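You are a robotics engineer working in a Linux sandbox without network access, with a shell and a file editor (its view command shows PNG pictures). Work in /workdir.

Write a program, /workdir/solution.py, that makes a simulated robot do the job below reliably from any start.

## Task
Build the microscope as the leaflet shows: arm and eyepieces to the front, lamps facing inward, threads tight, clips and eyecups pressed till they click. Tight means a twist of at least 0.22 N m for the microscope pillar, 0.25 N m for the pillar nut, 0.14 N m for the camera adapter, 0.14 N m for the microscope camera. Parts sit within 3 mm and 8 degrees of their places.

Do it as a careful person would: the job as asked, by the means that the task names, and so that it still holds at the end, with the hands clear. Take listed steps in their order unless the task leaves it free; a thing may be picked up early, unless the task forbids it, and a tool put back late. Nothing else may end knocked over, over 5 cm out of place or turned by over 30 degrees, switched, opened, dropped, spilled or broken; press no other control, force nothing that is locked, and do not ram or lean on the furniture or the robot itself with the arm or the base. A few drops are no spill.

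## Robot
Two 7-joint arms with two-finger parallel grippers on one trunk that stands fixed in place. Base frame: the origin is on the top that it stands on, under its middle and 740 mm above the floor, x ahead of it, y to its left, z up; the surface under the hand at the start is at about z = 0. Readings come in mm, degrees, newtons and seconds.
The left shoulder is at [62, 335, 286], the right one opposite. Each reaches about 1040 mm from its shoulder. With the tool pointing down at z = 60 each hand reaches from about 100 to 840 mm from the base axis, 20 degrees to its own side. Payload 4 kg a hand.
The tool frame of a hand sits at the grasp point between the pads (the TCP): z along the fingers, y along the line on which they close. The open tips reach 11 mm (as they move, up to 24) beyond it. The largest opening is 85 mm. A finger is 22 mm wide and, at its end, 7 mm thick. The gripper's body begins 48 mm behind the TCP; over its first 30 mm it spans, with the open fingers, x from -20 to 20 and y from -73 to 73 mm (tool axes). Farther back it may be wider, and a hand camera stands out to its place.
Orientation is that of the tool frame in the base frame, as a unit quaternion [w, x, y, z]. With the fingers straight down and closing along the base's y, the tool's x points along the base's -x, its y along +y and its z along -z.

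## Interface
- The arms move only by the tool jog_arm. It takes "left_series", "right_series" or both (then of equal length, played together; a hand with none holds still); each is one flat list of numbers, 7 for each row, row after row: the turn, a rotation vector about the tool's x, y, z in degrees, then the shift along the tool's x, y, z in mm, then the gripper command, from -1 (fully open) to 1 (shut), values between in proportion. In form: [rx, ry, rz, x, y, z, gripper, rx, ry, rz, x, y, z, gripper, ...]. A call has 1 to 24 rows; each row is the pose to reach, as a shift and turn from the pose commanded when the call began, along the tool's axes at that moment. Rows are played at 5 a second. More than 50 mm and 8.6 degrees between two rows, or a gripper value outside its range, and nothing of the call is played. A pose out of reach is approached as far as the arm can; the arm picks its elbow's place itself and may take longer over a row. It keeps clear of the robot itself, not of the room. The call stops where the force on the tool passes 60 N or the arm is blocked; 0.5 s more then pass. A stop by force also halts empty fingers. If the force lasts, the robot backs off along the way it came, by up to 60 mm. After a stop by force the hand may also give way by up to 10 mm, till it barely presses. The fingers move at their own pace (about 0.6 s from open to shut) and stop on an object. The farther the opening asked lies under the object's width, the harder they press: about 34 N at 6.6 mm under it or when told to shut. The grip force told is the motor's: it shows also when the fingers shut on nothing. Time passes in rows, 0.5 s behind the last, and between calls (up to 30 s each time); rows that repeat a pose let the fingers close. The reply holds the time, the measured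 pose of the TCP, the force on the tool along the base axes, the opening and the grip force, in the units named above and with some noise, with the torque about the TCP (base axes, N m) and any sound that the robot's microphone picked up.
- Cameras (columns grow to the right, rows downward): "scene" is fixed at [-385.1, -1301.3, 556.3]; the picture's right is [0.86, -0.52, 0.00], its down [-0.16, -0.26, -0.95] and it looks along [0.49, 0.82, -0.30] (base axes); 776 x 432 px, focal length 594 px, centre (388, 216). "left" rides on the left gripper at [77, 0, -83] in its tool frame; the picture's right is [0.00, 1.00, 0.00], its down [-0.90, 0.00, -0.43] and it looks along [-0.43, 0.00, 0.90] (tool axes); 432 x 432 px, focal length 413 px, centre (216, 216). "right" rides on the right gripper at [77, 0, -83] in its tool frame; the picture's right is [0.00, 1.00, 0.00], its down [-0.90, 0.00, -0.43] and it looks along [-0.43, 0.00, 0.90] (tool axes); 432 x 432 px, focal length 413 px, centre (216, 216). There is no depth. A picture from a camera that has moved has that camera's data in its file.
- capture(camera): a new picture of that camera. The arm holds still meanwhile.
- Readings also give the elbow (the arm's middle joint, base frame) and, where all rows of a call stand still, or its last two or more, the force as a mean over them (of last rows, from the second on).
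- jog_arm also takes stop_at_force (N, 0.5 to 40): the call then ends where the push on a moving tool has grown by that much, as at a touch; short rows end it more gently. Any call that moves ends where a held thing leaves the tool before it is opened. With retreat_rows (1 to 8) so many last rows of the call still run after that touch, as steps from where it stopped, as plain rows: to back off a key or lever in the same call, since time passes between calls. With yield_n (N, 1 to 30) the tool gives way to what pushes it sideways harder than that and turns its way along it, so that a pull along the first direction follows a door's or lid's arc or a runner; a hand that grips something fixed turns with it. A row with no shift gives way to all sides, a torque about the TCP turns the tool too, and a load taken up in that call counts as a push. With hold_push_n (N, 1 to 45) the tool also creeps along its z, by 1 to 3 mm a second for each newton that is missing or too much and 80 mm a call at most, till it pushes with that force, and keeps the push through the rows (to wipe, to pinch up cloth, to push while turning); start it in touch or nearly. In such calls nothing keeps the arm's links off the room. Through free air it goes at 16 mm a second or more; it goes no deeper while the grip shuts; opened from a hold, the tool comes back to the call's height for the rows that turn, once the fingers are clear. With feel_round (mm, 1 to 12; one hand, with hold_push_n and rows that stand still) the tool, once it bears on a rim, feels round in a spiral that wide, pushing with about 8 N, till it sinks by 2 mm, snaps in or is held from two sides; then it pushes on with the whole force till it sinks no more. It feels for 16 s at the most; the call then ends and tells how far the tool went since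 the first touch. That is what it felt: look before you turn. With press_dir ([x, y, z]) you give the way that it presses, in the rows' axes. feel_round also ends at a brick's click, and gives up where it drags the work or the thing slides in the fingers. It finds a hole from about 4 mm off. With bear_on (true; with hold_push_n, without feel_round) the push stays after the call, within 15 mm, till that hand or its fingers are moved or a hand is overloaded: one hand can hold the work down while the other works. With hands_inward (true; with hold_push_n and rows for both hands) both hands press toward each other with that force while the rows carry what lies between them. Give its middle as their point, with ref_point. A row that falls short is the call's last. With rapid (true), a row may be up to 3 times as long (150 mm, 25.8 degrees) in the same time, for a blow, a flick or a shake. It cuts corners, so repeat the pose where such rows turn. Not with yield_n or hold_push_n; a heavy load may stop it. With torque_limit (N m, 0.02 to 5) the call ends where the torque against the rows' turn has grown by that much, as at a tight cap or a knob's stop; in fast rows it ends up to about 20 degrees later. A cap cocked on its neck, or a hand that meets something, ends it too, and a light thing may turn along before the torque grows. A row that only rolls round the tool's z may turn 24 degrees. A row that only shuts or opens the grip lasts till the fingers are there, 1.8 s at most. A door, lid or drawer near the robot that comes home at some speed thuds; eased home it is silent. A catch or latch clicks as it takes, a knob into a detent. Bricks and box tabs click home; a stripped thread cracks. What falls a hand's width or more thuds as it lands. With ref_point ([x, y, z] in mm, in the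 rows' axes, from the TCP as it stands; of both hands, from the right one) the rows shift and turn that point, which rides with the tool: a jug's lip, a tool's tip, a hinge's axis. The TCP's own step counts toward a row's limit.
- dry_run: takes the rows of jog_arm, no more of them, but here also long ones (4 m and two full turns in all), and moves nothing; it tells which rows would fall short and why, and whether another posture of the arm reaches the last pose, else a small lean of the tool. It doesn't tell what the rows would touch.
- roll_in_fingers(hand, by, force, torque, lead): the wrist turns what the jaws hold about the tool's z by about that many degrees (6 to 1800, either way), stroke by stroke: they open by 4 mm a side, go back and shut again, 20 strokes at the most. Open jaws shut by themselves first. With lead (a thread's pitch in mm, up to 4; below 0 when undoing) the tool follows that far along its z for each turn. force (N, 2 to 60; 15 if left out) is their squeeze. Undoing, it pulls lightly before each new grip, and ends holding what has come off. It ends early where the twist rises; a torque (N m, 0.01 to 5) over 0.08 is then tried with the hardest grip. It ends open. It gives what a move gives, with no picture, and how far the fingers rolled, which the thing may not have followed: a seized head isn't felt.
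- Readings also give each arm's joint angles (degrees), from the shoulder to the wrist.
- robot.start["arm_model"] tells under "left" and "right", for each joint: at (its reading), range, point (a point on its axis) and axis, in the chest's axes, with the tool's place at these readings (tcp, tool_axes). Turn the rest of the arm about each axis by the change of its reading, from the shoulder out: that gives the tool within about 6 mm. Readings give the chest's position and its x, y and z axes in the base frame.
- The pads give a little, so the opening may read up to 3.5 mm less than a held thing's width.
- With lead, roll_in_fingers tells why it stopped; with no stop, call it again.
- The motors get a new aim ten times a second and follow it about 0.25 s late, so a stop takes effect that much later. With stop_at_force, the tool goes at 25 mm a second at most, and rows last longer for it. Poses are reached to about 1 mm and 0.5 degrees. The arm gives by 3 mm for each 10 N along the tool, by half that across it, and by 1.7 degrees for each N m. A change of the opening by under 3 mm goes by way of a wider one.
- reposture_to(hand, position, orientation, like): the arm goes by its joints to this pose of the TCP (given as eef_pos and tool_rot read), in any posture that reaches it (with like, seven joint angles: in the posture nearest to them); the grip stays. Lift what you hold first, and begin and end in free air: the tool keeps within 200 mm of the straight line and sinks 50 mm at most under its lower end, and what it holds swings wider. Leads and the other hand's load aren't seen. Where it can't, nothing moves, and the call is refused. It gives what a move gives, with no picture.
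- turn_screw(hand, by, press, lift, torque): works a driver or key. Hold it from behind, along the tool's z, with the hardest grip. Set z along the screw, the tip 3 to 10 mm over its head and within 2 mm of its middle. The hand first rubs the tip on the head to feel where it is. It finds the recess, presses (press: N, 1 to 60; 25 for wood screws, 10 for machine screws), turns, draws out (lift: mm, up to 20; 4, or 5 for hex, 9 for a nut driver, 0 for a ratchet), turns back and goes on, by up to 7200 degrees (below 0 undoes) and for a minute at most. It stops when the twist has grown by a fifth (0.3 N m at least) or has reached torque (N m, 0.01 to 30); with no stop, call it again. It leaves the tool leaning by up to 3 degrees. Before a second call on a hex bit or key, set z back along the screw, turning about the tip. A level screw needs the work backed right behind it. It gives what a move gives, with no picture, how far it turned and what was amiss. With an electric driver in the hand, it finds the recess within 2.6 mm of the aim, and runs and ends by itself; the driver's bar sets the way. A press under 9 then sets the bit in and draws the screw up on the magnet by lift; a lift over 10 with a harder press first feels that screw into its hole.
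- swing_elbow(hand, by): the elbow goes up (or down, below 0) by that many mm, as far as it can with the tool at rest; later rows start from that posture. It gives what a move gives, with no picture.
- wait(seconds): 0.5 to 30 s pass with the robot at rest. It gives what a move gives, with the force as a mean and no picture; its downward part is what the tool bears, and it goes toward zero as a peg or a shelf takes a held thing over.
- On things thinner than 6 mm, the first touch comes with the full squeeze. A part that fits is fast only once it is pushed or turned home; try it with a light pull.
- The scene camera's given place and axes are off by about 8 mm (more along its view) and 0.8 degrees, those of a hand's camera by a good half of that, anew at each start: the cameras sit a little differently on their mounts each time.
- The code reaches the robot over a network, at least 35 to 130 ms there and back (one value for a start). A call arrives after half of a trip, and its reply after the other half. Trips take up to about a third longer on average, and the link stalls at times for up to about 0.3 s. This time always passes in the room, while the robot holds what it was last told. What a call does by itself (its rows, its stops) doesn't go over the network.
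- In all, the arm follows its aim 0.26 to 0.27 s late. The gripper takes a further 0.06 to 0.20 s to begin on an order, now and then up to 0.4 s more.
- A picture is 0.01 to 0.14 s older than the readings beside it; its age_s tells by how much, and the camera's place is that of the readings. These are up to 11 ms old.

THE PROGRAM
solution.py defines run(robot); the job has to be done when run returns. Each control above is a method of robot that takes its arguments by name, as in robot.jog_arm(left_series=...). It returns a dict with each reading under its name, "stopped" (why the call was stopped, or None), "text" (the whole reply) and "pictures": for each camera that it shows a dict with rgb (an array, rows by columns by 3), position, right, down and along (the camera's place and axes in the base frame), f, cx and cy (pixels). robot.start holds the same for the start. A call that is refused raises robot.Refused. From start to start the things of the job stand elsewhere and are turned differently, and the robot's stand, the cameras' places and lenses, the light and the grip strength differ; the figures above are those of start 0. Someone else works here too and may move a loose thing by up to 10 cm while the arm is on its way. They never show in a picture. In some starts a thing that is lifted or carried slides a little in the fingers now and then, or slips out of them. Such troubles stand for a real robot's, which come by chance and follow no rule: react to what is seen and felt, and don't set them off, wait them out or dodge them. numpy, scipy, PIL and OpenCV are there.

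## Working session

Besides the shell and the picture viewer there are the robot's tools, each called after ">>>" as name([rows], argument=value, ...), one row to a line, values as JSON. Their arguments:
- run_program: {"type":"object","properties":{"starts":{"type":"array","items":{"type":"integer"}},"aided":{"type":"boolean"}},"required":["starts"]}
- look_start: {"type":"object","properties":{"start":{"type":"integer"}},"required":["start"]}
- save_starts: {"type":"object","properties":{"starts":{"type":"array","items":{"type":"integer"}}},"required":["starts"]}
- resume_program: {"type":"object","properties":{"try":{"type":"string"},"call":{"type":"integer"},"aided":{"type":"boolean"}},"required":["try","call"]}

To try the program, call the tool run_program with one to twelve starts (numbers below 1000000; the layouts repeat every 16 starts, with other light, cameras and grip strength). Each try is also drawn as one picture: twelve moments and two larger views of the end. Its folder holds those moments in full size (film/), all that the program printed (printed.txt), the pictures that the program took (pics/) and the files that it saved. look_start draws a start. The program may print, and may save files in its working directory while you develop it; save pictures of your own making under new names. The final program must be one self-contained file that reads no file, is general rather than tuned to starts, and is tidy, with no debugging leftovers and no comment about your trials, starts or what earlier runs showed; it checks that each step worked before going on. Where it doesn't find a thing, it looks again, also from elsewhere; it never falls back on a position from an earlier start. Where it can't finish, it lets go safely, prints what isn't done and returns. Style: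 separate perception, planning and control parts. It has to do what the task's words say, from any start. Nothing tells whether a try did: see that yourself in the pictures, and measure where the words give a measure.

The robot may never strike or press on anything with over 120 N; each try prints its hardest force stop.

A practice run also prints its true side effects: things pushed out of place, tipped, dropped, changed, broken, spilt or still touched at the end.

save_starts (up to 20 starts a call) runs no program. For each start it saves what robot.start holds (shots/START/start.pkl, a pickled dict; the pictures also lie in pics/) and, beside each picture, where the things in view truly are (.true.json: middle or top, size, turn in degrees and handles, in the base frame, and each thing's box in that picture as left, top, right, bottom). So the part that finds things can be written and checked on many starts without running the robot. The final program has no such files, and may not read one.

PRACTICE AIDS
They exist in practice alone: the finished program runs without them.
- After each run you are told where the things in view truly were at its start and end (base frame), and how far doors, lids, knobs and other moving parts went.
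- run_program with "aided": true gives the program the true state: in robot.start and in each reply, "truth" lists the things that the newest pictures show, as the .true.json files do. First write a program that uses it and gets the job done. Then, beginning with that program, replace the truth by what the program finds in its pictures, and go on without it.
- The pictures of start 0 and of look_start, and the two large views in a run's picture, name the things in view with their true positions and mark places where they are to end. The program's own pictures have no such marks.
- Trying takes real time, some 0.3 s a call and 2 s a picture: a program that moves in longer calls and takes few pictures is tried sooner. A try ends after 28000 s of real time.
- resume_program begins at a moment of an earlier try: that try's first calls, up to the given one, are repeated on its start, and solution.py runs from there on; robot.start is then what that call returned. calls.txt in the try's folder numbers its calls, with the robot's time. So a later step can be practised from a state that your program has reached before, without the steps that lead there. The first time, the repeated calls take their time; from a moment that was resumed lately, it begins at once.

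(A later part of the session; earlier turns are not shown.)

>>> run_program(starts=[111,112,113,114,115,116,117,118,119,120,122,125])

```text
start 111: the program ran to its end; ended at 2205 s after 1535 calls; force stops 0; side effects: none; picture: runs/039_start111/film.png
truly, at the start (base frame, mm): microscope base middle [350.0, -15.0, 21.0], turned -92.0 degrees; stage disc middle [258.0, 237.0, 16.0], turned -88.0 degrees; side lamp middle [359.0, 301.0, 45.0], turned -81.0 degrees; side lamp middle [428.0, 312.0, 45.0], turned -81.0 degrees; riser sleeve middle [521.0, 150.0, 52.0], turned -75.0 degrees; focus arm middle [397.0, 149.0, 30.0], turned -91.0 degrees; pillar collar middle [567.0, 277.0, 10.0], turned 166.0 degrees; zoom body middle [94.0, -164.0, 50.0], turned -65.0 degrees; viewing head middle [337.0, -183.0, 40.0], turned -107.0 degrees; relay lens middle [274.0, -292.0, 13.0], turned -70.0 degrees; eyepiece middle [239.0, -153.0, 26.0], turned -67.0 degrees; eyepiece middle [204.0, -305.0, 26.0], turned -166.0 degrees; stage clip middle [262.0, 169.0, 17.0], turned -88.0 degrees; stage clip middle [264.0, 127.0, 17.0], turned -88.0 degrees; microscope pillar middle [177.0, -67.0, 106.0], turned -115.0 degrees; pillar nut middle [125.0, 212.0, 10.0], turned -90.0 degrees
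truly, at the end (base frame, mm): microscope base middle [351.0, -14.0, 21.0], turned -92.0 degrees; stage disc middle [331.0, -14.0, 24.0], turned -105.0 degrees; side lamp middle [329.0, -70.0, 61.0], turned 88.0 degrees; side lamp middle [333.0, 42.0, 61.0], turned -92.0 degrees; riser sleeve middle [426.0, -17.0, 88.0], turned -93.0 degrees; focus arm middle [375.0, -15.0, 170.0], turned -93.0 degrees; pillar collar middle [426.0, -17.0, 210.0], turned -139.0 degrees; zoom body middle [331.0, -13.0, 158.0], turned -54.0 degrees; viewing head middle [316.0, -13.0, 237.0], turned -92.0 degrees; eyepiece middle [282.0, 19.0, 268.0], turned -108.0 degrees; eyepiece middle [280.0, -42.0, 268.0], turned 134.0 degrees; stage clip middle [358.0, -36.0, 31.0], turned -94.0 degrees; stage clip middle [360.0, 8.0, 31.0], turned -94.0 degrees; microscope pillar middle [426.0, -17.0, 126.0], turned -80.0 degrees; pillar nut middle [426.0, -17.0, 230.0], turned -149.0 degrees; camera adapter middle [340.0, -14.0, 275.0], turned -133.0 degrees
The pillar has slid in the fingers by 5 mm and 0 degrees.
Trying to fit the pillar nut: the nut has slipped out of the fingers.
The microscope is built.

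start 112: the program ran to its end; ended at 2963 s after 2052 calls; force stops 0; side effects: none; picture: runs/039_start112/film.png
truly, at the start (base frame, mm): microscope base middle [381.0, -108.0, 21.0], turned -87.0 degrees; stage disc middle [217.0, 220.0, 16.0], turned -123.0 degrees; side lamp middle [359.0, 208.0, 45.0], turned -82.0 degrees; side lamp middle [425.0, 214.0, 13.0], turned 79.0 degrees; riser sleeve middle [636.0, 32.0, 52.0], turned 0.0 degrees; focus arm middle [397.0, 51.0, 30.0], turned -90.0 degrees; pillar collar middle [207.0, -20.0, 10.0], turned 107.0 degrees; viewing head middle [382.0, -269.0, 40.0], turned -90.0 degrees; relay lens middle [169.0, -416.0, 13.0], turned 135.0 degrees; eyepiece middle [275.0, -283.0, 26.0], turned -118.0 degrees; eyepiece middle [133.0, -260.0, 26.0], turned -60.0 degrees; stage clip middle [182.0, 162.0, 17.0], turned -123.0 degrees; stage clip middle [159.0, 127.0, 17.0], turned -123.0 degrees; microscope pillar middle [471.0, -252.0, 106.0], turned -134.0 degrees; pillar nut middle [658.0, 114.0, 10.0], turned 150.0 degrees; camera adapter middle [495.0, -368.0, 22.0], turned 89.0 degrees
truly, at the end (base frame, mm): microscope base middle [343.0, -99.0, 21.0], turned -88.0 degrees; riser sleeve middle [418.0, -96.0, 88.0], turned -14.0 degrees; focus arm middle [397.0, 51.0, 30.0], turned -90.0 degrees; pillar collar middle [207.0, -20.0, 10.0], turned 107.0 degrees; zoom body middle [63.0, -160.0, 50.0], turned 108.0 degrees; viewing head middle [382.0, -269.0, 40.0], turned -90.0 degrees; relay lens middle [169.0, -416.0, 13.0], turned 135.0 degrees; eyepiece middle [275.0, -283.0, 26.0], turned -118.0 degrees; eyepiece middle [133.0, -260.0, 26.0], turned -60.0 degrees; stage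 clip middle [352.0, -120.0, 31.0], turned -90.0 degrees; microscope pillar middle [418.0, -96.0, 126.0], turned -64.0 degrees; pillar nut middle [658.0, 114.0, 10.0], turned 150.0 degrees; camera adapter middle [495.0, -368.0, 22.0], turned 89.0 degrees; microscope camera middle [175.0, -348.0, 23.0], turned 168.0 degrees; eyecup middle [298.0, -361.0, 9.0], turned -116.0 degrees; eyecup middle [391.0, -373.0, 9.0], turned -89.0 degrees
Trying to fit the stage disc: the base is not where it was.
Trying to fit the second lamp: the lamp has slipped out of the fingers.
The sleeve has slid in the fingers by 9 mm and 1 degrees.
Trying to fit the riser sleeve: the sleeve does not come to its seat.
A look is left out: the left arm fell short of its goal.
Trying to fit the riser sleeve: the sleeve is not to be seen.
Trying to fit the riser sleeve: the sleeve is not to be seen.
Trying to fit the riser sleeve: the sleeve is not to be seen.
Trying to fit the riser sleeve: the sleeve is not where it seemed to be.
Trying to fit the riser sleeve: the sleeve is not to be seen.
A look is left out: the left arm fell short of its goal.
Trying to fit the riser sleeve: the sleeve is not to be seen.
Trying to fit the riser sleeve: the sleeve is not where it seemed to be.
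Trying to fit the riser sleeve: the sleeve is not to be seen.
Giving up: could not fit the riser sleeve.
Not done: fit the riser sleeve, fit the focus arm, fit the collar, fit the pillar nut, turn the arm to the front, fit the zoom body, fit the viewing head, straighten the head by the viewing head, fit the relay lens, fit the camera adapter, straighten the head by the camera adapter, fit the camera, turn the head to the front, fit the first eyepiece, fit the second eyepiece, fit the first eyecup, make sure that the first eyecup holds, fit the second eyecup, make sure that the second eyecup holds, make sure that the arm points to the front, make sure that the head points to the front.

start 113: the program ran to its end; ended at 2038 s after 1503 calls; force stops 0; side effects: none; picture: runs/039_start113/film.png
truly, at the start (base frame, mm): microscope base middle [288.0, -266.0, 21.0], turned -90.0 degrees; stage disc middle [124.0, 14.0, 16.0], turned -106.0 degrees; side lamp middle [363.0, 8.0, 45.0], turned -90.0 degrees; side lamp middle [433.0, 8.0, 45.0], turned -90.0 degrees; riser sleeve middle [446.0, -258.0, 52.0], turned 17.0 degrees; focus arm middle [391.0, -113.0, 30.0], turned -90.0 degrees; viewing head middle [338.0, -441.0, 40.0], turned 94.0 degrees; relay lens middle [228.0, -439.0, 13.0], turned 138.0 degrees; eyepiece middle [116.0, -439.0, 26.0], turned -63.0 degrees; eyepiece middle [209.0, -490.0, 26.0], turned -127.0 degrees; stage clip middle [95.0, -93.0, 17.0], turned -106.0 degrees; microscope pillar middle [518.0, -4.0, 106.0], turned 166.0 degrees; pillar nut middle [520.0, 63.0, 10.0], turned 172.0 degrees; camera adapter middle [266.0, -597.0, 22.0], turned -114.0 degrees; microscope camera middle [434.0, -508.0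, 23.0], turned 15.0 degrees; eyecup middle [191.0, -558.0, 9.0], turned -110.0 degrees
truly, at the end (base frame, mm): microscope base middle [289.0, -266.0, 21.0], turned -90.0 degrees; stage disc middle [269.0, -267.0, 24.0], turned -92.0 degrees; side lamp middle [269.0, -322.0, 61.0], turned 90.0 degrees; side lamp middle [268.0, -210.0, 61.0], turned -90.0 degrees; riser sleeve middle [364.0, -266.0, 88.0], turned 17.0 degrees; focus arm middle [313.0, -267.0, 170.0], turned -90.0 degrees; pillar collar middle [364.0, -266.0, 210.0], turned -127.0 degrees; zoom body middle [269.0, -267.0, 158.0], turned -128.0 degrees; viewing head middle [253.0, -267.0, 237.0], turned -91.0 degrees; relay lens middle [278.0, -267.0, 261.0], turned -131.0 degrees; eyepiece middle [218.0, -298.0, 268.0], turned 61.0 degrees; eyepiece middle [219.0, -236.0, 268.0], turned -29.0 degrees; stage clip middle [297.0, -244.0, 31.0], turned -90.0 degrees; microscope pillar middle [363.0, -266.0, 126.0], turned 175.0 degrees; pillar nut middle [363.0, -266.0, 230.0], turned 145.0 degrees; camera adapter middle [278.0, -267.0, 275.0], turned -13.0 degrees
The microscope is built.

start 114: the program ran to its end; ended at 2144 s after 1552 calls; force stops 0; side effects: none; picture: runs/039_start114/film.png
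truly, at the start (base frame, mm): microscope base middle [341.0, -9.0, 21.0], turned -89.0 degrees; stage disc middle [265.0, 267.0, 16.0], turned -95.0 degrees; side lamp middle [435.0, 263.0, 45.0], turned -92.0 degrees; side lamp middle [505.0, 261.0, 45.0], turned -92.0 degrees; riser sleeve middle [484.0, -243.0, 52.0], turned 107.0 degrees; focus arm middle [397.0, 151.0, 30.0], turned -90.0 degrees; pillar collar middle [340.0, 253.0, 10.0], turned -94.0 degrees; zoom body middle [148.0, 75.0, 50.0], turned -118.0 degrees; viewing head middle [342.0, -187.0, 40.0], turned 97.0 degrees; eyepiece middle [145.0, -172.0, 26.0], turned -83.0 degrees; eyepiece middle [245.0, -193.0, 26.0], turned -76.0 degrees; stage clip middle [261.0, 199.0, 17.0], turned -95.0 degrees; stage clip middle [257.0, 157.0, 17.0], turned -95.0 degrees; microscope pillar middle [631.0, 204.0, 106.0], turned -118.0 degrees; pillar nut middle [174.0, 237.0, 10.0], turned -15.0 degrees; camera adapter middle [326.0, -341.0, 22.0], turned -179.0 degrees
truly, at the end (base frame, mm): microscope base middle [341.0, -9.0, 21.0], turned -89.0 degrees; stage disc middle [321.0, -9.0, 24.0], turned -109.0 degrees; side lamp middle [322.0, -66.0, 61.0], turned 91.0 degrees; side lamp middle [319.0, 47.0, 61.0], turned -89.0 degrees; riser sleeve middle [416.0, -7.0, 88.0], turned 102.0 degrees; focus arm middle [365.0, -7.0, 170.0], turned -90.0 degrees; pillar collar middle [416.0, -7.0, 210.0], turned -131.0 degrees; zoom body middle [321.0, -7.0, 158.0], turned -150.0 degrees; viewing head middle [306.0, -7.0, 237.0], turned -88.0 degrees; eyepiece middle [270.0, 23.0, 268.0], turned -93.0 degrees; eyepiece middle [272.0, -39.0, 268.0], turned -112.0 degrees; stage clip middle [349.0, -31.0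, 31.0], turned -90.0 degrees; stage clip middle [348.0, 14.0, 31.0], turned -90.0 degrees; pillar nut middle [415.0, -7.0, 230.0], turned -93.0 degrees; camera adapter middle [331.0, -7.0, 275.0], turned -151.0 degrees; microscope camera middle [331.0, -7.0, 314.0], turned 5.0 degrees
The microscope is built.

start 115: the program ran to its end; ended at 2005 s after 1409 calls; force stops 0; side effects: none; picture: runs/039_start115/film.png
truly, at the start (base frame, mm): microscope base middle [338.0, -516.0, 21.0], turned -90.0 degrees; stage disc middle [206.0, -179.0, 16.0], turned -98.0 degrees; side lamp middle [333.0, -199.0, 45.0], turned -91.0 degrees; side lamp middle [403.0, -200.0, 45.0], turned -91.0 degrees; riser sleeve middle [490.0, -551.0, 52.0], turned -101.0 degrees; focus arm middle [408.0, -355.0, 30.0], turned -89.0 degrees; pillar collar middle [517.0, -145.0, 10.0], turned -68.0 degrees; zoom body middle [109.0, -516.0, 50.0], turned 64.0 degrees; viewing head middle [96.0, -764.0, 40.0], turned -37.0 degrees; relay lens middle [202.0, -518.0, 13.0], turned 69.0 degrees; eyepiece middle [189.0, -593.0, 26.0], turned -74.0 degrees; eyepiece middle [195.0, -735.0, 26.0], turned -103.0 degrees; stage clip middle [199.0, -247.0, 17.0], turned -98.0 degrees; stage clip middle [193.0, -289.0, 17.0], turned -98.0 degrees; microscope pillar middle [579.0, -401.0, 106.0], turned 158.0 degrees; pillar nut middle [205.0, -383.0, 10.0], turned 96.0 degrees
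truly, at the end (base frame, mm): microscope base middle [338.0, -516.0, 21.0], turned -90.0 degrees; stage disc middle [318.0, -515.0, 24.0], turned 172.0 degrees; side lamp middle [319.0, -572.0, 61.0], turned 90.0 degrees; side lamp middle [318.0, -460.0, 61.0], turned -90.0 degrees; riser sleeve middle [413.0, -516.0, 88.0], turned -102.0 degrees; focus arm middle [363.0, -516.0, 170.0], turned -90.0 degrees; pillar collar middle [413.0, -515.0, 210.0], turned -69.0 degrees; zoom body middle [319.0, -516.0, 158.0], turned 92.0 degrees; viewing head middle [304.0, -517.0, 237.0], turned -90.0 degrees; eyepiece middle [269.0, -548.0, 268.0], turned -102.0 degrees; stage clip middle [346.0, -494.0, 31.0], turned -90.0 degrees; stage clip middle [346.0, -538.0, 31.0], turned -89.0 degrees; microscope pillar middle [413.0, -516.0, 126.0], turned 76.0 degrees; pillar nut middle [413.0, -516.0, 230.0], turned 69.0 degrees; camera adapter middle [329.0, -517.0, 275.0], turned -160.0 degrees; microscope camera middle [329.0, -517.0, 314.0], turned -87.0 degrees
The microscope is built.

start 116: the program ran to its end; ended at 2102 s after 1545 calls; force stops 0; side effects: none; picture: runs/039_start116/film.png
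truly, at the start (base frame, mm): microscope base middle [324.0, -408.0, 21.0], turned -93.0 degrees; stage disc middle [288.0, -58.0, 16.0], turned -82.0 degrees; side lamp middle [540.0, -213.0, 45.0], turned -109.0 degrees; side lamp middle [606.0, -236.0, 45.0], turned -109.0 degrees; riser sleeve middle [584.0, -128.0, 52.0], turned 99.0 degrees; focus arm middle [397.0, -249.0, 30.0], turned -90.0 degrees; pillar collar middle [541.0, -23.0, 10.0], turned -147.0 degrees; zoom body middle [107.0, -725.0, 50.0], turned 32.0 degrees; viewing head middle [338.0, -576.0, 40.0], turned -88.0 degrees; relay lens middle [100.0, -432.0, 13.0], turned 108.0 degrees; eyepiece middle [252.0, -560.0, 26.0], turned -86.0 degrees; eyepiece middle [261.0, -668.0, 26.0], turned -100.0 degrees; stage clip middle [300.0, -125.0, 17.0], turned -82.0 degrees; stage clip middle [305.0, -166.0, 17.0], turned -82.0 degrees; microscope pillar middle [473.0, -500.0, 106.0], turned 8.0 degrees; pillar nut middle [237.0, -261.0, 10.0], turned 163.0 degrees
truly, at the end (base frame, mm): microscope base middle [324.0, -408.0, 21.0], turned -93.0 degrees; stage disc middle [304.0, -406.0, 24.0], turned -100.0 degrees; side lamp middle [307.0, -351.0, 61.0], turned -93.0 degrees; side lamp middle [301.0, -463.0, 61.0], turned 87.0 degrees; riser sleeve middle [400.0, -411.0, 88.0], turned 60.0 degrees; focus arm middle [348.0, -409.0, 170.0], turned -93.0 degrees; pillar collar middle [399.0, -411.0, 210.0], turned -156.0 degrees; zoom body middle [304.0, -406.0, 158.0], turned 149.0 degrees; viewing head middle [289.0, -405.0, 237.0], turned -93.0 degrees; eyepiece middle [252.0, -434.0, 268.0], turned -156.0 degrees; stage clip middle [333.0, -386.0, 31.0], turned -93.0 degrees; stage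 clip middle [331.0, -430.0, 31.0], turned -93.0 degrees; microscope pillar middle [399.0, -411.0, 126.0], turned 150.0 degrees; pillar nut middle [399.0, -411.0, 230.0], turned 128.0 degrees; camera adapter middle [314.0, -406.0, 275.0], turned 17.0 degrees; microscope camera middle [314.0, -406.0, 314.0], turned 180.0 degrees
The lamp has slid in the fingers by 4 mm and 3 degrees.
The arm has slid in the fingers by 7 mm and 2 degrees.
The camera has slid in the fingers by 11 mm and 1 degrees.
The microscope is built.

start 117: the program ran to its end; ended at 2437 s after 1833 calls; force stops 0; side effects: none; picture: runs/039_start117/film.png
truly, at the start (base frame, mm): microscope base middle [346.0, -354.0, 21.0], turned -92.0 degrees; stage disc middle [212.0, -56.0, 16.0], turned -126.0 degrees; side lamp middle [373.0, -48.0, 45.0], turned -91.0 degrees; side lamp middle [443.0, -49.0, 45.0], turned -91.0 degrees; riser sleeve middle [300.0, -542.0, 52.0], turned -91.0 degrees; focus arm middle [397.0, -199.0, 30.0], turned -90.0 degrees; pillar collar middle [566.0, -177.0, 10.0], turned 102.0 degrees; zoom body middle [133.0, -502.0, 50.0], turned 149.0 degrees; viewing head middle [393.0, -539.0, 40.0], turned 178.0 degrees; relay lens middle [267.0, -490.0, 13.0], turned 62.0 degrees; eyepiece middle [226.0, -553.0, 26.0], turned -101.0 degrees; eyepiece middle [188.0, -624.0, 26.0], turned -126.0 degrees; stage clip middle [174.0, -112.0, 17.0], turned -126.0 degrees; stage clip middle [175.0, -145.0, 9.0], turned 53.0 degrees; microscope pillar middle [588.0, -51.0, 106.0], turned 36.0 degrees; pillar nut middle [161.0, -358.0, 10.0], turned 137.0 degrees
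truly, at the end (base frame, mm): microscope base middle [347.0, -354.0, 21.0], turned -92.0 degrees; stage disc middle [327.0, -353.0, 24.0], turned -158.0 degrees; side lamp middle [329.0, -298.0, 61.0], turned -92.0 degrees; side lamp middle [325.0, -410.0, 61.0], turned 88.0 degrees; riser sleeve middle [422.0, -357.0, 88.0], turned 97.0 degrees; focus arm middle [371.0, -354.0, 170.0], turned -92.0 degrees; pillar collar middle [422.0, -357.0, 210.0], turned 36.0 degrees; zoom body middle [327.0, -352.0, 158.0], turned -152.0 degrees; viewing head middle [312.0, -352.0, 237.0], turned -92.0 degrees; eyepiece middle [278.0, -320.0, 268.0], turned -68.0 degrees; eyepiece middle [276.0, -382.0, 268.0], turned 166.0 degrees; stage clip middle [355.0, -333.0, 31.0], turned -91.0 degrees; stage clip middle [354.0, -376.0, 31.0], turned -92.0 degrees; microscope pillar middle [422.0, -357.0, 126.0], turned -95.0 degrees; pillar nut middle [421.0, -357.0, 230.0], turned 151.0 degrees; camera adapter middle [337.0, -353.0, 275.0], turned 130.0 degrees
Trying to fit the focus arm: the part has slipped out of the fingers.
The collar has slid in the fingers by 4 mm and 1 degrees.
The zoom has slid in the fingers by 3 mm and 0 degrees.
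The head has slid in the fingers by 7 mm and 2 degrees.
The adapter has slid in the fingers by 4 mm and 1 degrees.
Trying to fit the camera: the part has slipped out of the fingers.
Trying to fit the second eyecup: the eyecup has slipped out of the fingers.
The eyecup has slid in the fingers by 2 mm and 1 degrees.
The microscope is built.

start 118: the program ran to its end; ended at 2377 s after 1682 calls; force stops 0; side effects: none; picture: runs/039_start118/film.png
truly, at the start (base frame, mm): microscope base middle [363.0, -16.0, 21.0], turned -91.0 degrees; stage disc middle [214.0, 316.0, 16.0], turned -71.0 degrees; side lamp middle [469.0, 264.0, 45.0], turned -92.0 degrees; side lamp middle [539.0, 261.0, 45.0], turned -92.0 degrees; riser sleeve middle [268.0, 143.0, 52.0], turned 59.0 degrees; focus arm middle [393.0, 146.0, 30.0], turned -93.0 degrees; pillar collar middle [118.0, 48.0, 10.0], turned -37.0 degrees; zoom body middle [144.0, -42.0, 50.0], turned 143.0 degrees; viewing head middle [381.0, -181.0, 40.0], turned -91.0 degrees; relay lens middle [135.0, -178.0, 13.0], turned -97.0 degrees; eyepiece middle [281.0, -179.0, 26.0], turned -117.0 degrees; eyepiece middle [237.0, -336.0, 26.0], turned -71.0 degrees; stage clip middle [238.0, 252.0, 17.0], turned -71.0 degrees; stage clip middle [251.0, 212.0, 17.0], turned -71.0 degrees; microscope pillar middle [520.0, 165.0, 106.0], turned 62.0 degrees; pillar nut middle [345.0, 242.0, 10.0], turned -114.0 degrees
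truly, at the end (base frame, mm): microscope base middle [363.0, -15.0, 21.0], turned -91.0 degrees; stage disc middle [343.0, -15.0, 24.0], turned -102.0 degrees; side lamp middle [344.0, 41.0, 61.0], turned -91.0 degrees; side lamp middle [343.0, -71.0, 61.0], turned 89.0 degrees; riser sleeve middle [439.0, -16.0, 88.0], turned 28.0 degrees; focus arm middle [387.0, -15.0, 170.0], turned -92.0 degrees; pillar collar middle [438.0, -16.0, 210.0], turned -99.0 degrees; zoom body middle [344.0, -13.0, 158.0], turned -159.0 degrees; viewing head middle [328.0, -13.0, 237.0], turned -91.0 degrees; eyepiece middle [294.0, 19.0, 268.0], turned -151.0 degrees; eyepiece middle [293.0, -43.0, 268.0], turned -113.0 degrees; stage clip middle [371.0, -38.0, 31.0], turned -89.0 degrees; stage clip middle [372.0, 7.0, 31.0], turned -92.0 degrees; microscope pillar middle [438.0, -16.0, 126.0], turned -6.0 degrees; pillar nut middle [438.0, -16.0, 230.0], turned -172.0 degrees; camera adapter middle [353.0, -13.0, 275.0], turned 73.0 degrees
The lamp has slid in the fingers by 2 mm and 4 degrees.
The sleeve has slid in the fingers by 2 mm and 1 degrees.
The camera has slid in the fingers by 4 mm and 0 degrees.
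Trying to fit the second eyepiece: the eyepiece does not come to its seat.
The microscope is built.

start 119: the program ran to its end; ended at 2148 s after 1571 calls; force stops 0; side effects: none; picture: runs/039_start119/film.png
truly, at the start (base frame, mm): microscope base middle [288.0, -416.0, 21.0], turned -90.0 degrees; side lamp middle [363.0, -142.0, 45.0], turned -90.0 degrees; side lamp middle [433.0, -142.0, 45.0], turned -90.0 degrees; riser sleeve middle [433.0, -472.0, 52.0], turned -81.0 degrees; focus arm middle [355.0, -252.0, 30.0], turned -88.0 degrees; pillar collar middle [547.0, -88.0, 10.0], turned -93.0 degrees; zoom body middle [377.0, -774.0, 50.0], turned -39.0 degrees; viewing head middle [300.0, -575.0, 40.0], turned -85.0 degrees; relay lens middle [422.0, -685.0, 13.0], turned -124.0 degrees; eyepiece middle [184.0, -542.0, 26.0], turned -114.0 degrees; eyepiece middle [188.0, -652.0, 26.0], turned -61.0 degrees; stage clip middle [177.0, -232.0, 5.0], turned 68.0 degrees; microscope pillar middle [447.0, -362.0, 106.0], turned -82.0 degrees; pillar nut middle [522.0, -168.0, 10.0], turned -157.0 degrees; camera adapter middle [36.0, -480.0, 22.0], turned -13.0 degrees; microscope camera middle [195.0, -751.0, 23.0], turned -102.0 degrees
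truly, at the end (base frame, mm): microscope base middle [288.0, -416.0, 21.0], turned -90.0 degrees; stage disc middle [269.0, -417.0, 24.0], turned -19.0 degrees; side lamp middle [268.0, -472.0, 61.0], turned 90.0 degrees; side lamp middle [269.0, -360.0, 61.0], turned -90.0 degrees; riser sleeve middle [364.0, -416.0, 88.0], turned 114.0 degrees; focus arm middle [312.0, -417.0, 170.0], turned -90.0 degrees; pillar collar middle [363.0, -416.0, 210.0], turned -94.0 degrees; zoom body middle [269.0, -417.0, 158.0], turned 48.0 degrees; viewing head middle [253.0, -417.0, 237.0], turned -90.0 degrees; eyepiece middle [218.0, -448.0, 268.0], turned -5.0 degrees; stage clip middle [296.0, -394.0, 31.0], turned -90.0 degrees; stage clip middle [296.0, -438.0, 31.0], turned -92.0 degrees; microscope pillar middle [363.0, -416.0, 126.0], turned -74.0 degrees; pillar nut middle [363.0, -416.0, 230.0], turned 177.0 degrees; camera adapter middle [278.0, -417.0, 275.0], turned 88.0 degrees; microscope camera middle [278.0, -417.0, 314.0], turned 3.0 degrees
The microscope is built.

start 120: the program ran to its end; ended at 2604 s after 1898 calls; force stops 0; side effects: none; picture: runs/039_start120/film.png
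truly, at the start (base frame, mm): microscope base middle [279.0, -564.0, 21.0], turned -96.0 degrees; stage disc middle [207.0, -212.0, 16.0], turned -94.0 degrees; side lamp middle [479.0, -368.0, 45.0], turned -89.0 degrees; side lamp middle [549.0, -366.0, 45.0], turned -89.0 degrees; riser sleeve middle [439.0, -653.0, 52.0], turned 78.0 degrees; focus arm middle [347.0, -399.0, 30.0], turned -90.0 degrees; pillar collar middle [546.0, -240.0, 10.0], turned 174.0 degrees; zoom body middle [27.0, -634.0, 50.0], turned 24.0 degrees; viewing head middle [329.0, -734.0, 40.0], turned 2.0 degrees; relay lens middle [205.0, -880.0, 13.0], turned 71.0 degrees; eyepiece middle [243.0, -770.0, 26.0], turned -77.0 degrees; eyepiece middle [274.0, -901.0, 26.0], turned -54.0 degrees; stage clip middle [189.0, -265.0, 9.0], turned -150.0 degrees; stage clip middle [202.0, -322.0, 17.0], turned -94.0 degrees; microscope pillar middle [448.0, -535.0, 106.0], turned -93.0 degrees; pillar nut middle [22.0, -504.0, 10.0], turned -154.0 degrees
truly, at the end (base frame, mm): microscope base middle [279.0, -564.0, 21.0], turned -96.0 degrees; stage disc middle [259.0, -562.0, 24.0], turned 125.0 degrees; side lamp middle [252.0, -618.0, 61.0], turned 84.0 degrees; side lamp middle [265.0, -506.0, 61.0], turned -96.0 degrees; riser sleeve middle [353.0, -572.0, 88.0], turned 98.0 degrees; focus arm middle [347.0, -399.0, 30.0], turned -90.0 degrees; pillar collar middle [546.0, -240.0, 10.0], turned 174.0 degrees; zoom body middle [27.0, -634.0, 50.0], turned 24.0 degrees; viewing head middle [329.0, -734.0, 40.0], turned 2.0 degrees; relay lens middle [205.0, -880.0, 13.0], turned 71.0 degrees; eyepiece middle [243.0, -770.0, 26.0], turned -77.0 degrees; eyepiece middle [274.0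, -901.0, 26.0], turned -54.0 degrees; stage clip middle [284.0, -587.0, 31.0], turned -95.0 degrees; stage clip middle [289.0, -544.0, 31.0], turned -94.0 degrees; microscope pillar middle [353.0, -572.0, 126.0], turned -135.0 degrees; pillar nut middle [22.0, -504.0, 10.0], turned -154.0 degrees
Trying to fit the stage disc: a part has been moved.
The clip has slid in the fingers by 0 mm and 3 degrees.
The lamp has slid in the fingers by 13 mm and 39 degrees.
Trying to fit the first lamp: the lamp sits badly in the fingers.
The lamp has slid in the fingers by 2 mm and 3 degrees.
Trying to fit the second lamp: no hand can bring the lamp to its place from where it lay.
The sleeve has slid in the fingers by 12 mm and 1 degrees.
Trying to fit the riser sleeve: the sleeve does not come to its seat.
Trying to fit the riser sleeve: the sleeve is not to be seen.
Trying to fit the riser sleeve: the sleeve is not where it seemed to be.
Trying to fit the riser sleeve: the sleeve is not to be seen.
Trying to fit the riser sleeve: the sleeve is not where it seemed to be.
Trying to fit the riser sleeve: the sleeve is not to be seen.
Trying to fit the riser sleeve: the sleeve is not where it seemed to be.
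Trying to fit the riser sleeve: the sleeve is not to be seen.
Trying to fit the riser sleeve: the sleeve is not where it seemed to be.
Trying to fit the riser sleeve: the sleeve is not to be seen.
Giving up: could not fit the riser sleeve.
Not done: fit the riser sleeve, fit the focus arm, fit the collar, fit the pillar nut, turn the arm to the front, fit the zoom body, fit the viewing head, straighten the head by the viewing head, fit the relay lens, fit the camera adapter, straighten the head by the camera adapter, fit the camera, turn the head to the front, fit the first eyepiece, fit the second eyepiece, fit the first eyecup, make sure that the first eyecup holds, fit the second eyecup, make sure that the second eyecup holds, make sure that the arm points to the front, make sure that the head points to the front.

start 122: the program ran to its end; ended at 3248 s after 2168 calls; force stops 0; side effects: none; picture: runs/039_start122/film.png
truly, at the start (base frame, mm): microscope base middle [310.0, -415.0, 21.0], turned -93.0 degrees; stage disc middle [234.0, -108.0, 16.0], turned -64.0 degrees; side lamp middle [406.0, -134.0, 13.0], turned 121.0 degrees; side lamp middle [463.0, -101.0, 45.0], turned -63.0 degrees; riser sleeve middle [472.0, -381.0, 52.0], turned -1.0 degrees; focus arm middle [418.0, -251.0, 30.0], turned -90.0 degrees; pillar collar middle [558.0, -289.0, 10.0], turned 50.0 degrees; zoom body middle [482.0, -666.0, 50.0], turned 100.0 degrees; viewing head middle [355.0, -576.0, 40.0], turned -89.0 degrees; relay lens middle [258.0, -628.0, 13.0], turned 166.0 degrees; eyepiece middle [219.0, -553.0, 26.0], turned -72.0 degrees; eyepiece middle [183.0, -693.0, 26.0], turned -61.0 degrees; stage clip middle [265.0, -168.0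, 17.0], turned -64.0 degrees; stage clip middle [283.0, -206.0, 17.0], turned -64.0 degrees; microscope pillar middle [469.0, -502.0, 106.0], turned -59.0 degrees; pillar nut middle [566.0, -136.0, 10.0], turned -135.0 degrees
truly, at the end (base frame, mm): microscope base middle [311.0, -415.0, 21.0], turned -93.0 degrees; stage disc middle [291.0, -413.0, 24.0], turned -142.0 degrees; side lamp middle [287.0, -470.0, 61.0], turned 87.0 degrees; side lamp middle [294.0, -358.0, 61.0], turned -93.0 degrees; riser sleeve middle [386.0, -419.0, 88.0], turned 147.0 degrees; focus arm middle [334.0, -416.0, 170.0], turned -94.0 degrees; pillar collar middle [385.0, -419.0, 210.0], turned -26.0 degrees; zoom body middle [291.0, -412.0, 158.0], turned -158.0 degrees; viewing head middle [276.0, -413.0, 237.0], turned -88.0 degrees; eyepiece middle [242.0, -445.0, 268.0], turned 26.0 degrees; stage clip middle [320.0, -393.0, 31.0], turned -94.0 degrees; stage clip middle [317.0, -437.0, 31.0], turned -93.0 degrees; microscope pillar middle [385.0, -419.0, 126.0], turned 31.0 degrees; pillar nut middle [385.0, -419.0, 230.0], turned 130.0 degrees; camera adapter middle [300.0, -412.0, 275.0], turned 69.0 degrees; microscope camera middle [300.0, -412.0, 314.0], turned 5.0 degrees
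Trying to fit the focus arm: the arm has slipped out of the fingers.
The eyepiece has slid in the fingers by 3 mm and 3 degrees.
The eyepiece has slid in the fingers by 4 mm and 3 degrees.
The eyecup has slid in the fingers by 2 mm and 1 degrees.
Trying to fit the second eyecup: the eyecup sits badly in the fingers.
Trying to fit the second eyecup: the eyecup does not click.
Trying to fit the second eyecup: no hand can bring the eyecup to its place from where it lay.
Trying to fit the second eyecup: no hand can bring the eyecup to its place from where it lay.
Trying to fit the second eyecup: the eyecup is not where it seemed to be.
Trying to fit the second eyecup: the eyecup is not to be seen.
Trying to fit the second eyecup: no hand can bring the eyecup to its place from where it lay.
Trying to fit the second eyecup: no hand can bring the eyecup to its place from where it lay.
Trying to fit the second eyecup: no hand can bring the eyecup to its place from where it lay.
Trying to fit the second eyecup: no hand can bring the eyecup to its place from where it lay.
Trying to fit the second eyecup: no hand can bring the eyecup to its place from where it lay.
Trying to fit the second eyecup: no hand can bring the eyecup to its place from where it lay.
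Trying to fit the second eyecup: the eyecup is not where it seemed to be.
Trying to fit the second eyecup: the eyecup is not to be seen.
Giving up: dev: too many troubles.
Not done: fit the second eyecup, make sure that the second eyecup holds, make sure that the arm points to the front, make sure that the head points to the front.

start 125: the program ran to its end; ended at 2551 s after 1759 calls; force stops 0; side effects: none; picture: runs/039_start125/film.png
truly, at the start (base frame, mm): microscope base middle [165.0, -570.0, 21.0], turned 107.0 degrees; stage disc middle [170.0, -207.0, 16.0], turned -52.0 degrees; side lamp middle [375.0, -221.0, 45.0], turned -79.0 degrees; side lamp middle [417.0, -204.0, 13.0], turned -12.0 degrees; riser sleeve middle [588.0, -372.0, 52.0], turned -141.0 degrees; focus arm middle [445.0, -376.0, 30.0], turned -95.0 degrees; pillar collar middle [567.0, -161.0, 10.0], turned -51.0 degrees; zoom body middle [316.0, -859.0, 50.0], turned 159.0 degrees; viewing head middle [440.0, -678.0, 40.0], turned -155.0 degrees; relay lens middle [237.0, -721.0, 13.0], turned -22.0 degrees; eyepiece middle [337.0, -723.0, 26.0], turned -121.0 degrees; eyepiece middle [196.0, -785.0, 26.0], turned -95.0 degrees; stage clip middle [213.0, -259.0, 17.0], turned -52.0 degrees; stage clip middle [268.0, -318.0, 5.0], turned 50.0 degrees; microscope pillar middle [405.0, -531.0, 106.0], turned -26.0 degrees; pillar nut middle [586.0, -281.0, 10.0], turned -165.0 degrees
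truly, at the end (base frame, mm): microscope base middle [165.0, -570.0, 21.0], turned 107.0 degrees; stage disc middle [185.0, -565.0, 24.0], turned -78.0 degrees; side lamp middle [201.0, -619.0, 61.0], turned 107.0 degrees; side lamp middle [168.0, -511.0, 61.0], turned -73.0 degrees; riser sleeve middle [94.0, -592.0, 88.0], turned 108.0 degrees; focus arm middle [143.0, -579.0, 170.0], turned 105.0 degrees; pillar collar middle [93.0, -592.0, 210.0], turned 123.0 degrees; zoom body middle [186.0, -568.0, 158.0], turned 158.0 degrees; viewing head middle [201.0, -563.0, 237.0], turned 106.0 degrees; eyepiece middle [243.0, -583.0, 268.0], turned -108.0 degrees; eyepiece middle [226.0, -524.0, 268.0], turned -56.0 degrees; stage clip middle [164.0, -594.0, 31.0], turned 105.0 degrees; stage clip middle [151.0, -552.0, 31.0], turned 106.0 degrees; microscope pillar middle [94.0, -592.0, 126.0], turned -141.0 degrees; pillar nut middle [94.0, -592.0, 230.0], turned -31.0 degrees; camera adapter middle [177.0, -570.0, 275.0], turned 75.0 degrees
The disc has slid in the fingers by 2 mm and 1 degrees.
Trying to fit the first clip: the clip has slipped out of the fingers.
Trying to fit the second lamp: the lamp has slipped out of the fingers.
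The microscope is built.
```

```bash
cd /workdir; for r in 112 120; do sed -n '/===== fit the riser/,$p' runs/039_start$r/log.txt | cut -c1-170 | head -42; echo; done
```

```text
 794   1090 ===== fit the riser sleeve real 1074 cpu 89
 797   1090 plan sleeve right grip 0 tilt 45 az 0 len 31.11 cost 2.93
 801   1100 seen sleeve [ 0.26 -0.86  0.    0.   -0.   -0.  ] 0.68 k0801_50
 813   1115 grip 32.70 31.9 [0.04 0.11 0.31] [-0.26 -1.13 -0.64  0.06 -0.37 -0.01]
 815   1116 in hand [ 0.62  0.    0.05  0.26 -0.51 -0.01] 0.83 k0815_51
 821   1126 hold 0.09 32.70 k0821_52
 821   1126 slid [-1.41 -0.35 -8.54  0.15  1.13  0.23] 0.83 0.44 k0821_53
 821   1126 PRINT The sleeve has slid in the fingers by 9 mm and 1 degrees.
 826   1130 hold 0.91 32.70 k0826_54
 826   1130 locate base [ 0.  0.  0. -0.  0. -0.] 0.00 0 k0826_55
 832   1137   lower 186 True [  0.36   0.49 192.86   0.26   0.12   0.39]
 837   1142 hold 0.91 32.70 k0837_56
 841   1144 hold 0.90 32.70 k0841_57
 841   1144 locate base [ 0.  0.  0. -0.  0. -0.] 0.00 0 k0841_58
 847   1151   lower 186 True [  0.57  -0.46 192.74  -0.15  -0.12  -0.06]
 853   1156 hold 0.86 32.70 k0853_59
 857   1158 hold 0.86 32.70 k0857_60
 857   1158 locate base [ 0.  0.  0. -0.  0. -0.] 0.00 0 k0857_61
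 861   1164   lower 186 False [  0.38  -0.52 186.09  -0.2    0.27  -0.02]
 866   1170   lower 178 False [ -0.06  -0.16 179.32  -0.3    0.14  -0.18]
 867   1171   force [-1.47 -1.76  0.37] at [ -0.06  -0.16 179.22  -0.3    0.14  -0.18]
 869   1174   lower 134.22 False [ -0.11  -0.39 133.21   0.02  -0.06  -0.13]
 870   1176   force [-0.28 -0.16 -0.15] at [  0.15  -0.41 133.32   0.05  -0.18   0.02]
 871   1178   lower 88.32 False [ 0.89 -0.71 89.   -0.09  0.08 -0.1 ]
 872   1180   force [-1.37 -2.54  1.51] at [ 0.99 -0.69 88.8  -0.09  0.08 -0.1 ]
 874   1182   lower 43.31 True [ 0.86 -0.47 76.73  0.12 -0.31  0.08]
 876   1184   force [ 3.68 -2.54  2.27] at [ 0.79 -0.82 74.07 -0.08 -0.4  -0.12]
 878   1186   force [ 2.32 -0.88  1.12] at [ 0.86 -0.79 73.56 -0.02 -0.42  0.01]
 880   1190   lower 27.40 False [ 0.89 -0.38 27.62  0.09 -0.19 -0.07]
 881   1191   force [-0.22  0.03 -0.08] at [ 0.89 -0.38 27.72  0.09 -0.19 -0.07]
 882   1193   lower 4.00 True [ 0.93 -0.57 11.62  0.09 -0.19 -0.07]
 884   1196   force [ 1.93 -0.32  5.53] at [ 0.98 -0.6  11.64  0.05 -0.33 -0.1 ]
 887   1197 hold 0.66 32.70 k0887_62
 888   1199   force [ 0.24 -0.43  7.54] at [ 1.09 -0.65 11.65 -0.05 -0.3  -0.14]
 889   1200   lower 4.00 True [ 1.03 -0.94 11.55 -0.09 -0.29 -0.05]
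 891   1202   force [-0.88 -0.71  7.5 ] at [ 0.74 -0.73 11.44 -0.15 -0.12 -0.06]
 892   1204   force [-0.79 -0.85  7.7 ] at [ 0.82 -0.69 11.44 -0.12 -0.17 -0.2 ]
 893   1205   lower 4.00 True [ 1.1  -0.79 11.46 -0.19 -0.26 -0.09]
 895   1207   force [-0.59 -0.21  7.62] at [ 1.1  -0.79 11.46 -0.19 -0.26 -0.09]
 896   1208   force [-0.13 -0.4   7.25] at [ 1.04 -0.98 11.47 -0.3  -0.23 -0.13]
 897   1210   lower 4.00 True [ 0.78 -1.05 11.45 -0.27 -0.13 -0.15]
 899   1212   force [-0.92 -1.22  7.69] at [ 0.84 -1.02 11.47 -0.3  -0.23 -0.13]

 907   1219 ===== fit the riser sleeve real 1279 cpu 109
 910   1219 plan sleeve right grip 0 tilt 45 az 0 len 31.11 cost 2.90
 915   1227 seen sleeve [1.33 0.73 0.   0.   0.   0.  ] 0.54 k0915_60
 928   1242 grip 33.30 26.7 [-0.2   0.08  2.66] [-1.03  0.36 -0.85 -0.03 -0.04 -0.11]
 930   1243 in hand [-0.32 -0.07  0.01  0.04 -0.49 -0.01] 0.83 k0930_61
 935   1251 hold 0.08 32.90 k0935_62
 935   1251 slid [  2.72  -0.05 -12.36  -0.29  -0.78   0.28] 0.83 0.50 k0935_63
 935   1251 PRINT The sleeve has slid in the fingers by 12 mm and 1 degrees.
 939   1255 hold 0.79 32.90 k0939_64
 939   1255 locate base [ 0. -0.  0.  0. -0.  0.] 0.00 0 k0939_65
 945   1262   lower 186 False [  0.01  -1.48 185.63  -0.11   0.07   0.31]
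 951   1268   lower 178 False [  0.16   0.15 176.75   0.03   0.08   0.25]
 952   1270   force [ 0.65 -1.98  0.25] at [  0.07   0.19 176.75   0.03   0.08   0.25]
 954   1273   lower 131.85 False [  0.9    0.64 132.26   0.18   0.09   0.19]
 955   1274   force [ 0.4  -2.17 -0.91] at [  0.64   0.7  132.34   0.14   0.19   0.31]
 957   1278   lower 88.37 False [ 0.16  0.4  87.76  0.39  0.2   0.29]
 958   1279   force [ 0.15 -0.09 -0.25] at [ 0.29  0.45 88.46  0.39  0.2   0.29]
 959   1281   lower 43.46 True [ 0.12  0.32 63.75  0.28  0.2   0.25]
 961   1284   force [ 3.41 -0.59  1.66] at [ 0.14  0.4  60.28  0.4   0.1   0.27]
 963   1286   force [ 0.5  -0.79 -0.03] at [ 0.08  0.23 59.95  0.28  0.2   0.25]
 964   1288   lower 14.95 False [ 0.64  0.74 14.86  0.39  0.2   0.29]
 965   1290   force [ 0.11 -0.47  0.21] at [ 0.55  0.78 14.96  0.39  0.2   0.29]
 966   1291   lower 4.00 True [ 0.52  0.46 10.26  0.39  0.2   0.29]
 968   1293   force [-0.73  0.26  5.59] at [ 0.59  0.42 10.28  0.4   0.1   0.27]
 970   1294 hold 0.65 32.90 k0970_66
 971   1296   force [-0.86  0.47  5.73] at [ 0.59  0.42 10.28  0.4   0.1   0.27]
 972   1297   lower 4.00 True [ 0.43  0.5  10.26  0.39  0.2   0.29]
 974   1299   force [-1.38  1.37  5.84] at [ 0.56  0.3  10.28  0.6   0.21  0.37]
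 976   1301   force [-0.13 -0.24  5.43] at [ 0.51  0.25 10.17  0.29  0.09  0.23]
 977   1302   lower 4.00 True [ 0.38  0.41 10.26  0.39  0.2   0.29]
 979   1305   force [-0.81  0.62  7.66] at [ 0.42  0.28 10.18  0.4   0.1   0.27]
 980   1306   force [-1.23  0.87  7.87] at [ 0.42  0.28 10.18  0.4   0.1   0.27]
 981   1307   lower 4.00 True [ 0.62 -0.25 10.28  0.4   0.1   0.27]
 983   1310   force [-0.69  0.76  7.89] at [ 0.44 -0.24 10.17  0.35  0.09  0.37]
 985   1310 hold 0.68 32.90 k0985_67
 986   1312   force [-0.79  1.04  8.21] at [ 0.53 -0.28 10.17  0.35  0.09  0.37]
 987   1313   lower 4.00 True [ 0.46 -0.17 10.16  0.39  0.2   0.29]
 989   1315   force [-1.94  3.11  8.48] at [ 0.59 -0.13 10.17  0.5   0.21  0.33]
 991   1317   force [-1.08  1.58  8.11] at [ 0.69 -0.03 10.19  0.5   0.06  0.36]
 993   1319   lower 4.00 True [ 0.76 -0.14 10.21  0.47 -0.05  0.43]
 995   1322   force [-1.5   1.22  9.91] at [ 0.95 -0.08 10.13  0.47 -0.2   0.46]
 997   1324   force [-2.27  0.94 12.26] at [ 1.08 -0.03 10.13  0.47 -0.2   0.46]
```

```bash
cd /workdir && sed -n 260,335p src/30_vision.py
```

```text
        outlines = [outline for outline in outlines if len(outline.index)]
        if sum(len(outline.index) for outline in outlines) < 12:
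            return Fit(body.pose, 0.0, 0.0)
        jacobian = np.vstack([outline.jacobian(pivot) for outline in outlines])
        weights = np.concatenate([outline.weights for outline in outlines])
        step = search_twist(outlines, jacobian, weights, spread, reach) if stage == 0 else np.zeros(6)
        cuts = np.cumsum([len(outline.index) for outline in outlines])[:-1]
        for width in ((2.0, 1.5, 1.2), (1.5, 1.2, 1.0, 1.0), (1.0, 1.0, 1.0))[stage]:
            found = [outline.nearest(expected, width) for outline, expected in zip(outlines, np.split(jacobian @ step, cuts))]
            places, fitness = np.concatenate(found, axis=1)
            weighted = jacobian * (weights * fitness / 12)[:, None]
            step = np.linalg.solve(weighted.T @ jacobian + np.diag(spread ** -2), weighted.T @ places - twist / spread ** 2)
        twist = twist + step
        pose = pivot @ from_twist(twist) @ inverse(pivot) @ body.pose
        length = weights.sum()
        support = (weights * fitness).sum() / length
    return Fit(pose, support, length)


def search_twist(outlines, jacobian, weights, spread, reach):
    """Tries many twists, first widely and then round the best ones."""
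    random = np.random.default_rng(0)
    keep = np.unique(np.linspace(0, len(weights) - 1, 300).astype(int))
    best = np.zeros((1, 6))
    for share, width, count in ((1.1, max(reach / 10, 1.2), 2500), (0.25, max(reach / 20, 1.0), 60), (0.08, 1.0, 40)):
        landscape = np.vstack([outline.landscape(width) for outline in outlines])[keep]
        landscape = np.pad(landscape, ((0, 0), (1, 1)))
        tried = np.vstack([best, (best[:, None] + random.normal(size=(len(best), count, 6)) * spread * share).reshape(-1, 6)])
        cells = np.rint(tried @ jacobian[keep].T / Outline.STEP).astype(int) + landscape.shape[1] // 2
        scores = landscape[np.arange(len(keep)), np.clip(cells, 0, landscape.shape[1] - 1)] @ weights[keep]
        scores = scores / weights[keep].sum() - 0.005 * ((tried / spread) ** 2).sum(1)
        best = tried[np.argsort(-scores)[:20]]
    return best[0]


class Imprint:
    """The edges of a gripped part as the hand's camera shows them, to tell later whether it has moved."""

    def __init__(self, body, view, tool, contact, others):
        fit = fit_pose(body, [view], [0.7, 0.4, 0.7, 0.4, 0.8, 0.4], others, self.pivot(body, tool, contact), search=False)
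        self.mesh, self.contact, self.support = body.mesh, contact, fit.support
        self.load, self.down = inverse(tool) @ fit.pose, -tool[2, :3]
        self.outline = outline = Outline(Body(body.mesh, fit.pose), view, others, 5)
        self.points = apply(inverse(tool), outline.points)
        if len(self.points):
            self.places, self.fitness = outline.nearest(np.zeros(len(self.points)), 1.5)
            self.weights = outline.weights * self.fitness * np.linalg.norm(outline.jacobian(tool)[:, [0, 2]], axis=1)

    @staticmethod
    def pivot(body, tool, contact):
        return make_pose(tool[:3, :3], apply(body.pose, contact))

    def share(self, view, tool, others):
        """The share of the edges that a later view shows in the same places."""
        if not len(self.points):
            return 1.0
        self.outline.find_edges(view.smooth)
        kept = np.minimum(self.outline.nearest(self.places, 0.8)[1] / np.maximum(self.fitness, 0.01), 1)
        weights = self.weights * ~view.hidden(apply(tool, self.points), others)
        return (weights @ kept + 5) / (weights.sum() + 5)

    def after_slide(self, view, tool, others):
        """The imprint of the part after it may have sunk between the pads and swung about the line between them."""
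        body, options = Body(self.mesh, tool @ self.load), []
        pivot = self.pivot(body, tool, self.contact)
        downs = [self.down, *[-tool[2, :3]] * int(angle_between(self.down, -tool[2, :3]) > 20)]
        for down, sink, swing in itertools.product(downs, (0, 4, 8, 12), range(-60, 61, 10)):
            slide = shift(*sink * unit(down * [1, 0, 1])) @ turn('y', swing)
            start = Body(self.mesh, pivot @ slide @ inverse(pivot) @ body.pose)
            fit = fit_pose(start, [view], [1.5, 0.3, 1.5, 0.3, 4, 0.5], others, pivot)
            options.append((fit.support * min(fit.length / 100, 1) - abs(swing) / 600 - sink / 400, fit.pose))
        return Imprint(Body(self.mesh, max(options, key=lambda option: option[0])[1]), view, tool, self.contact, others)
```

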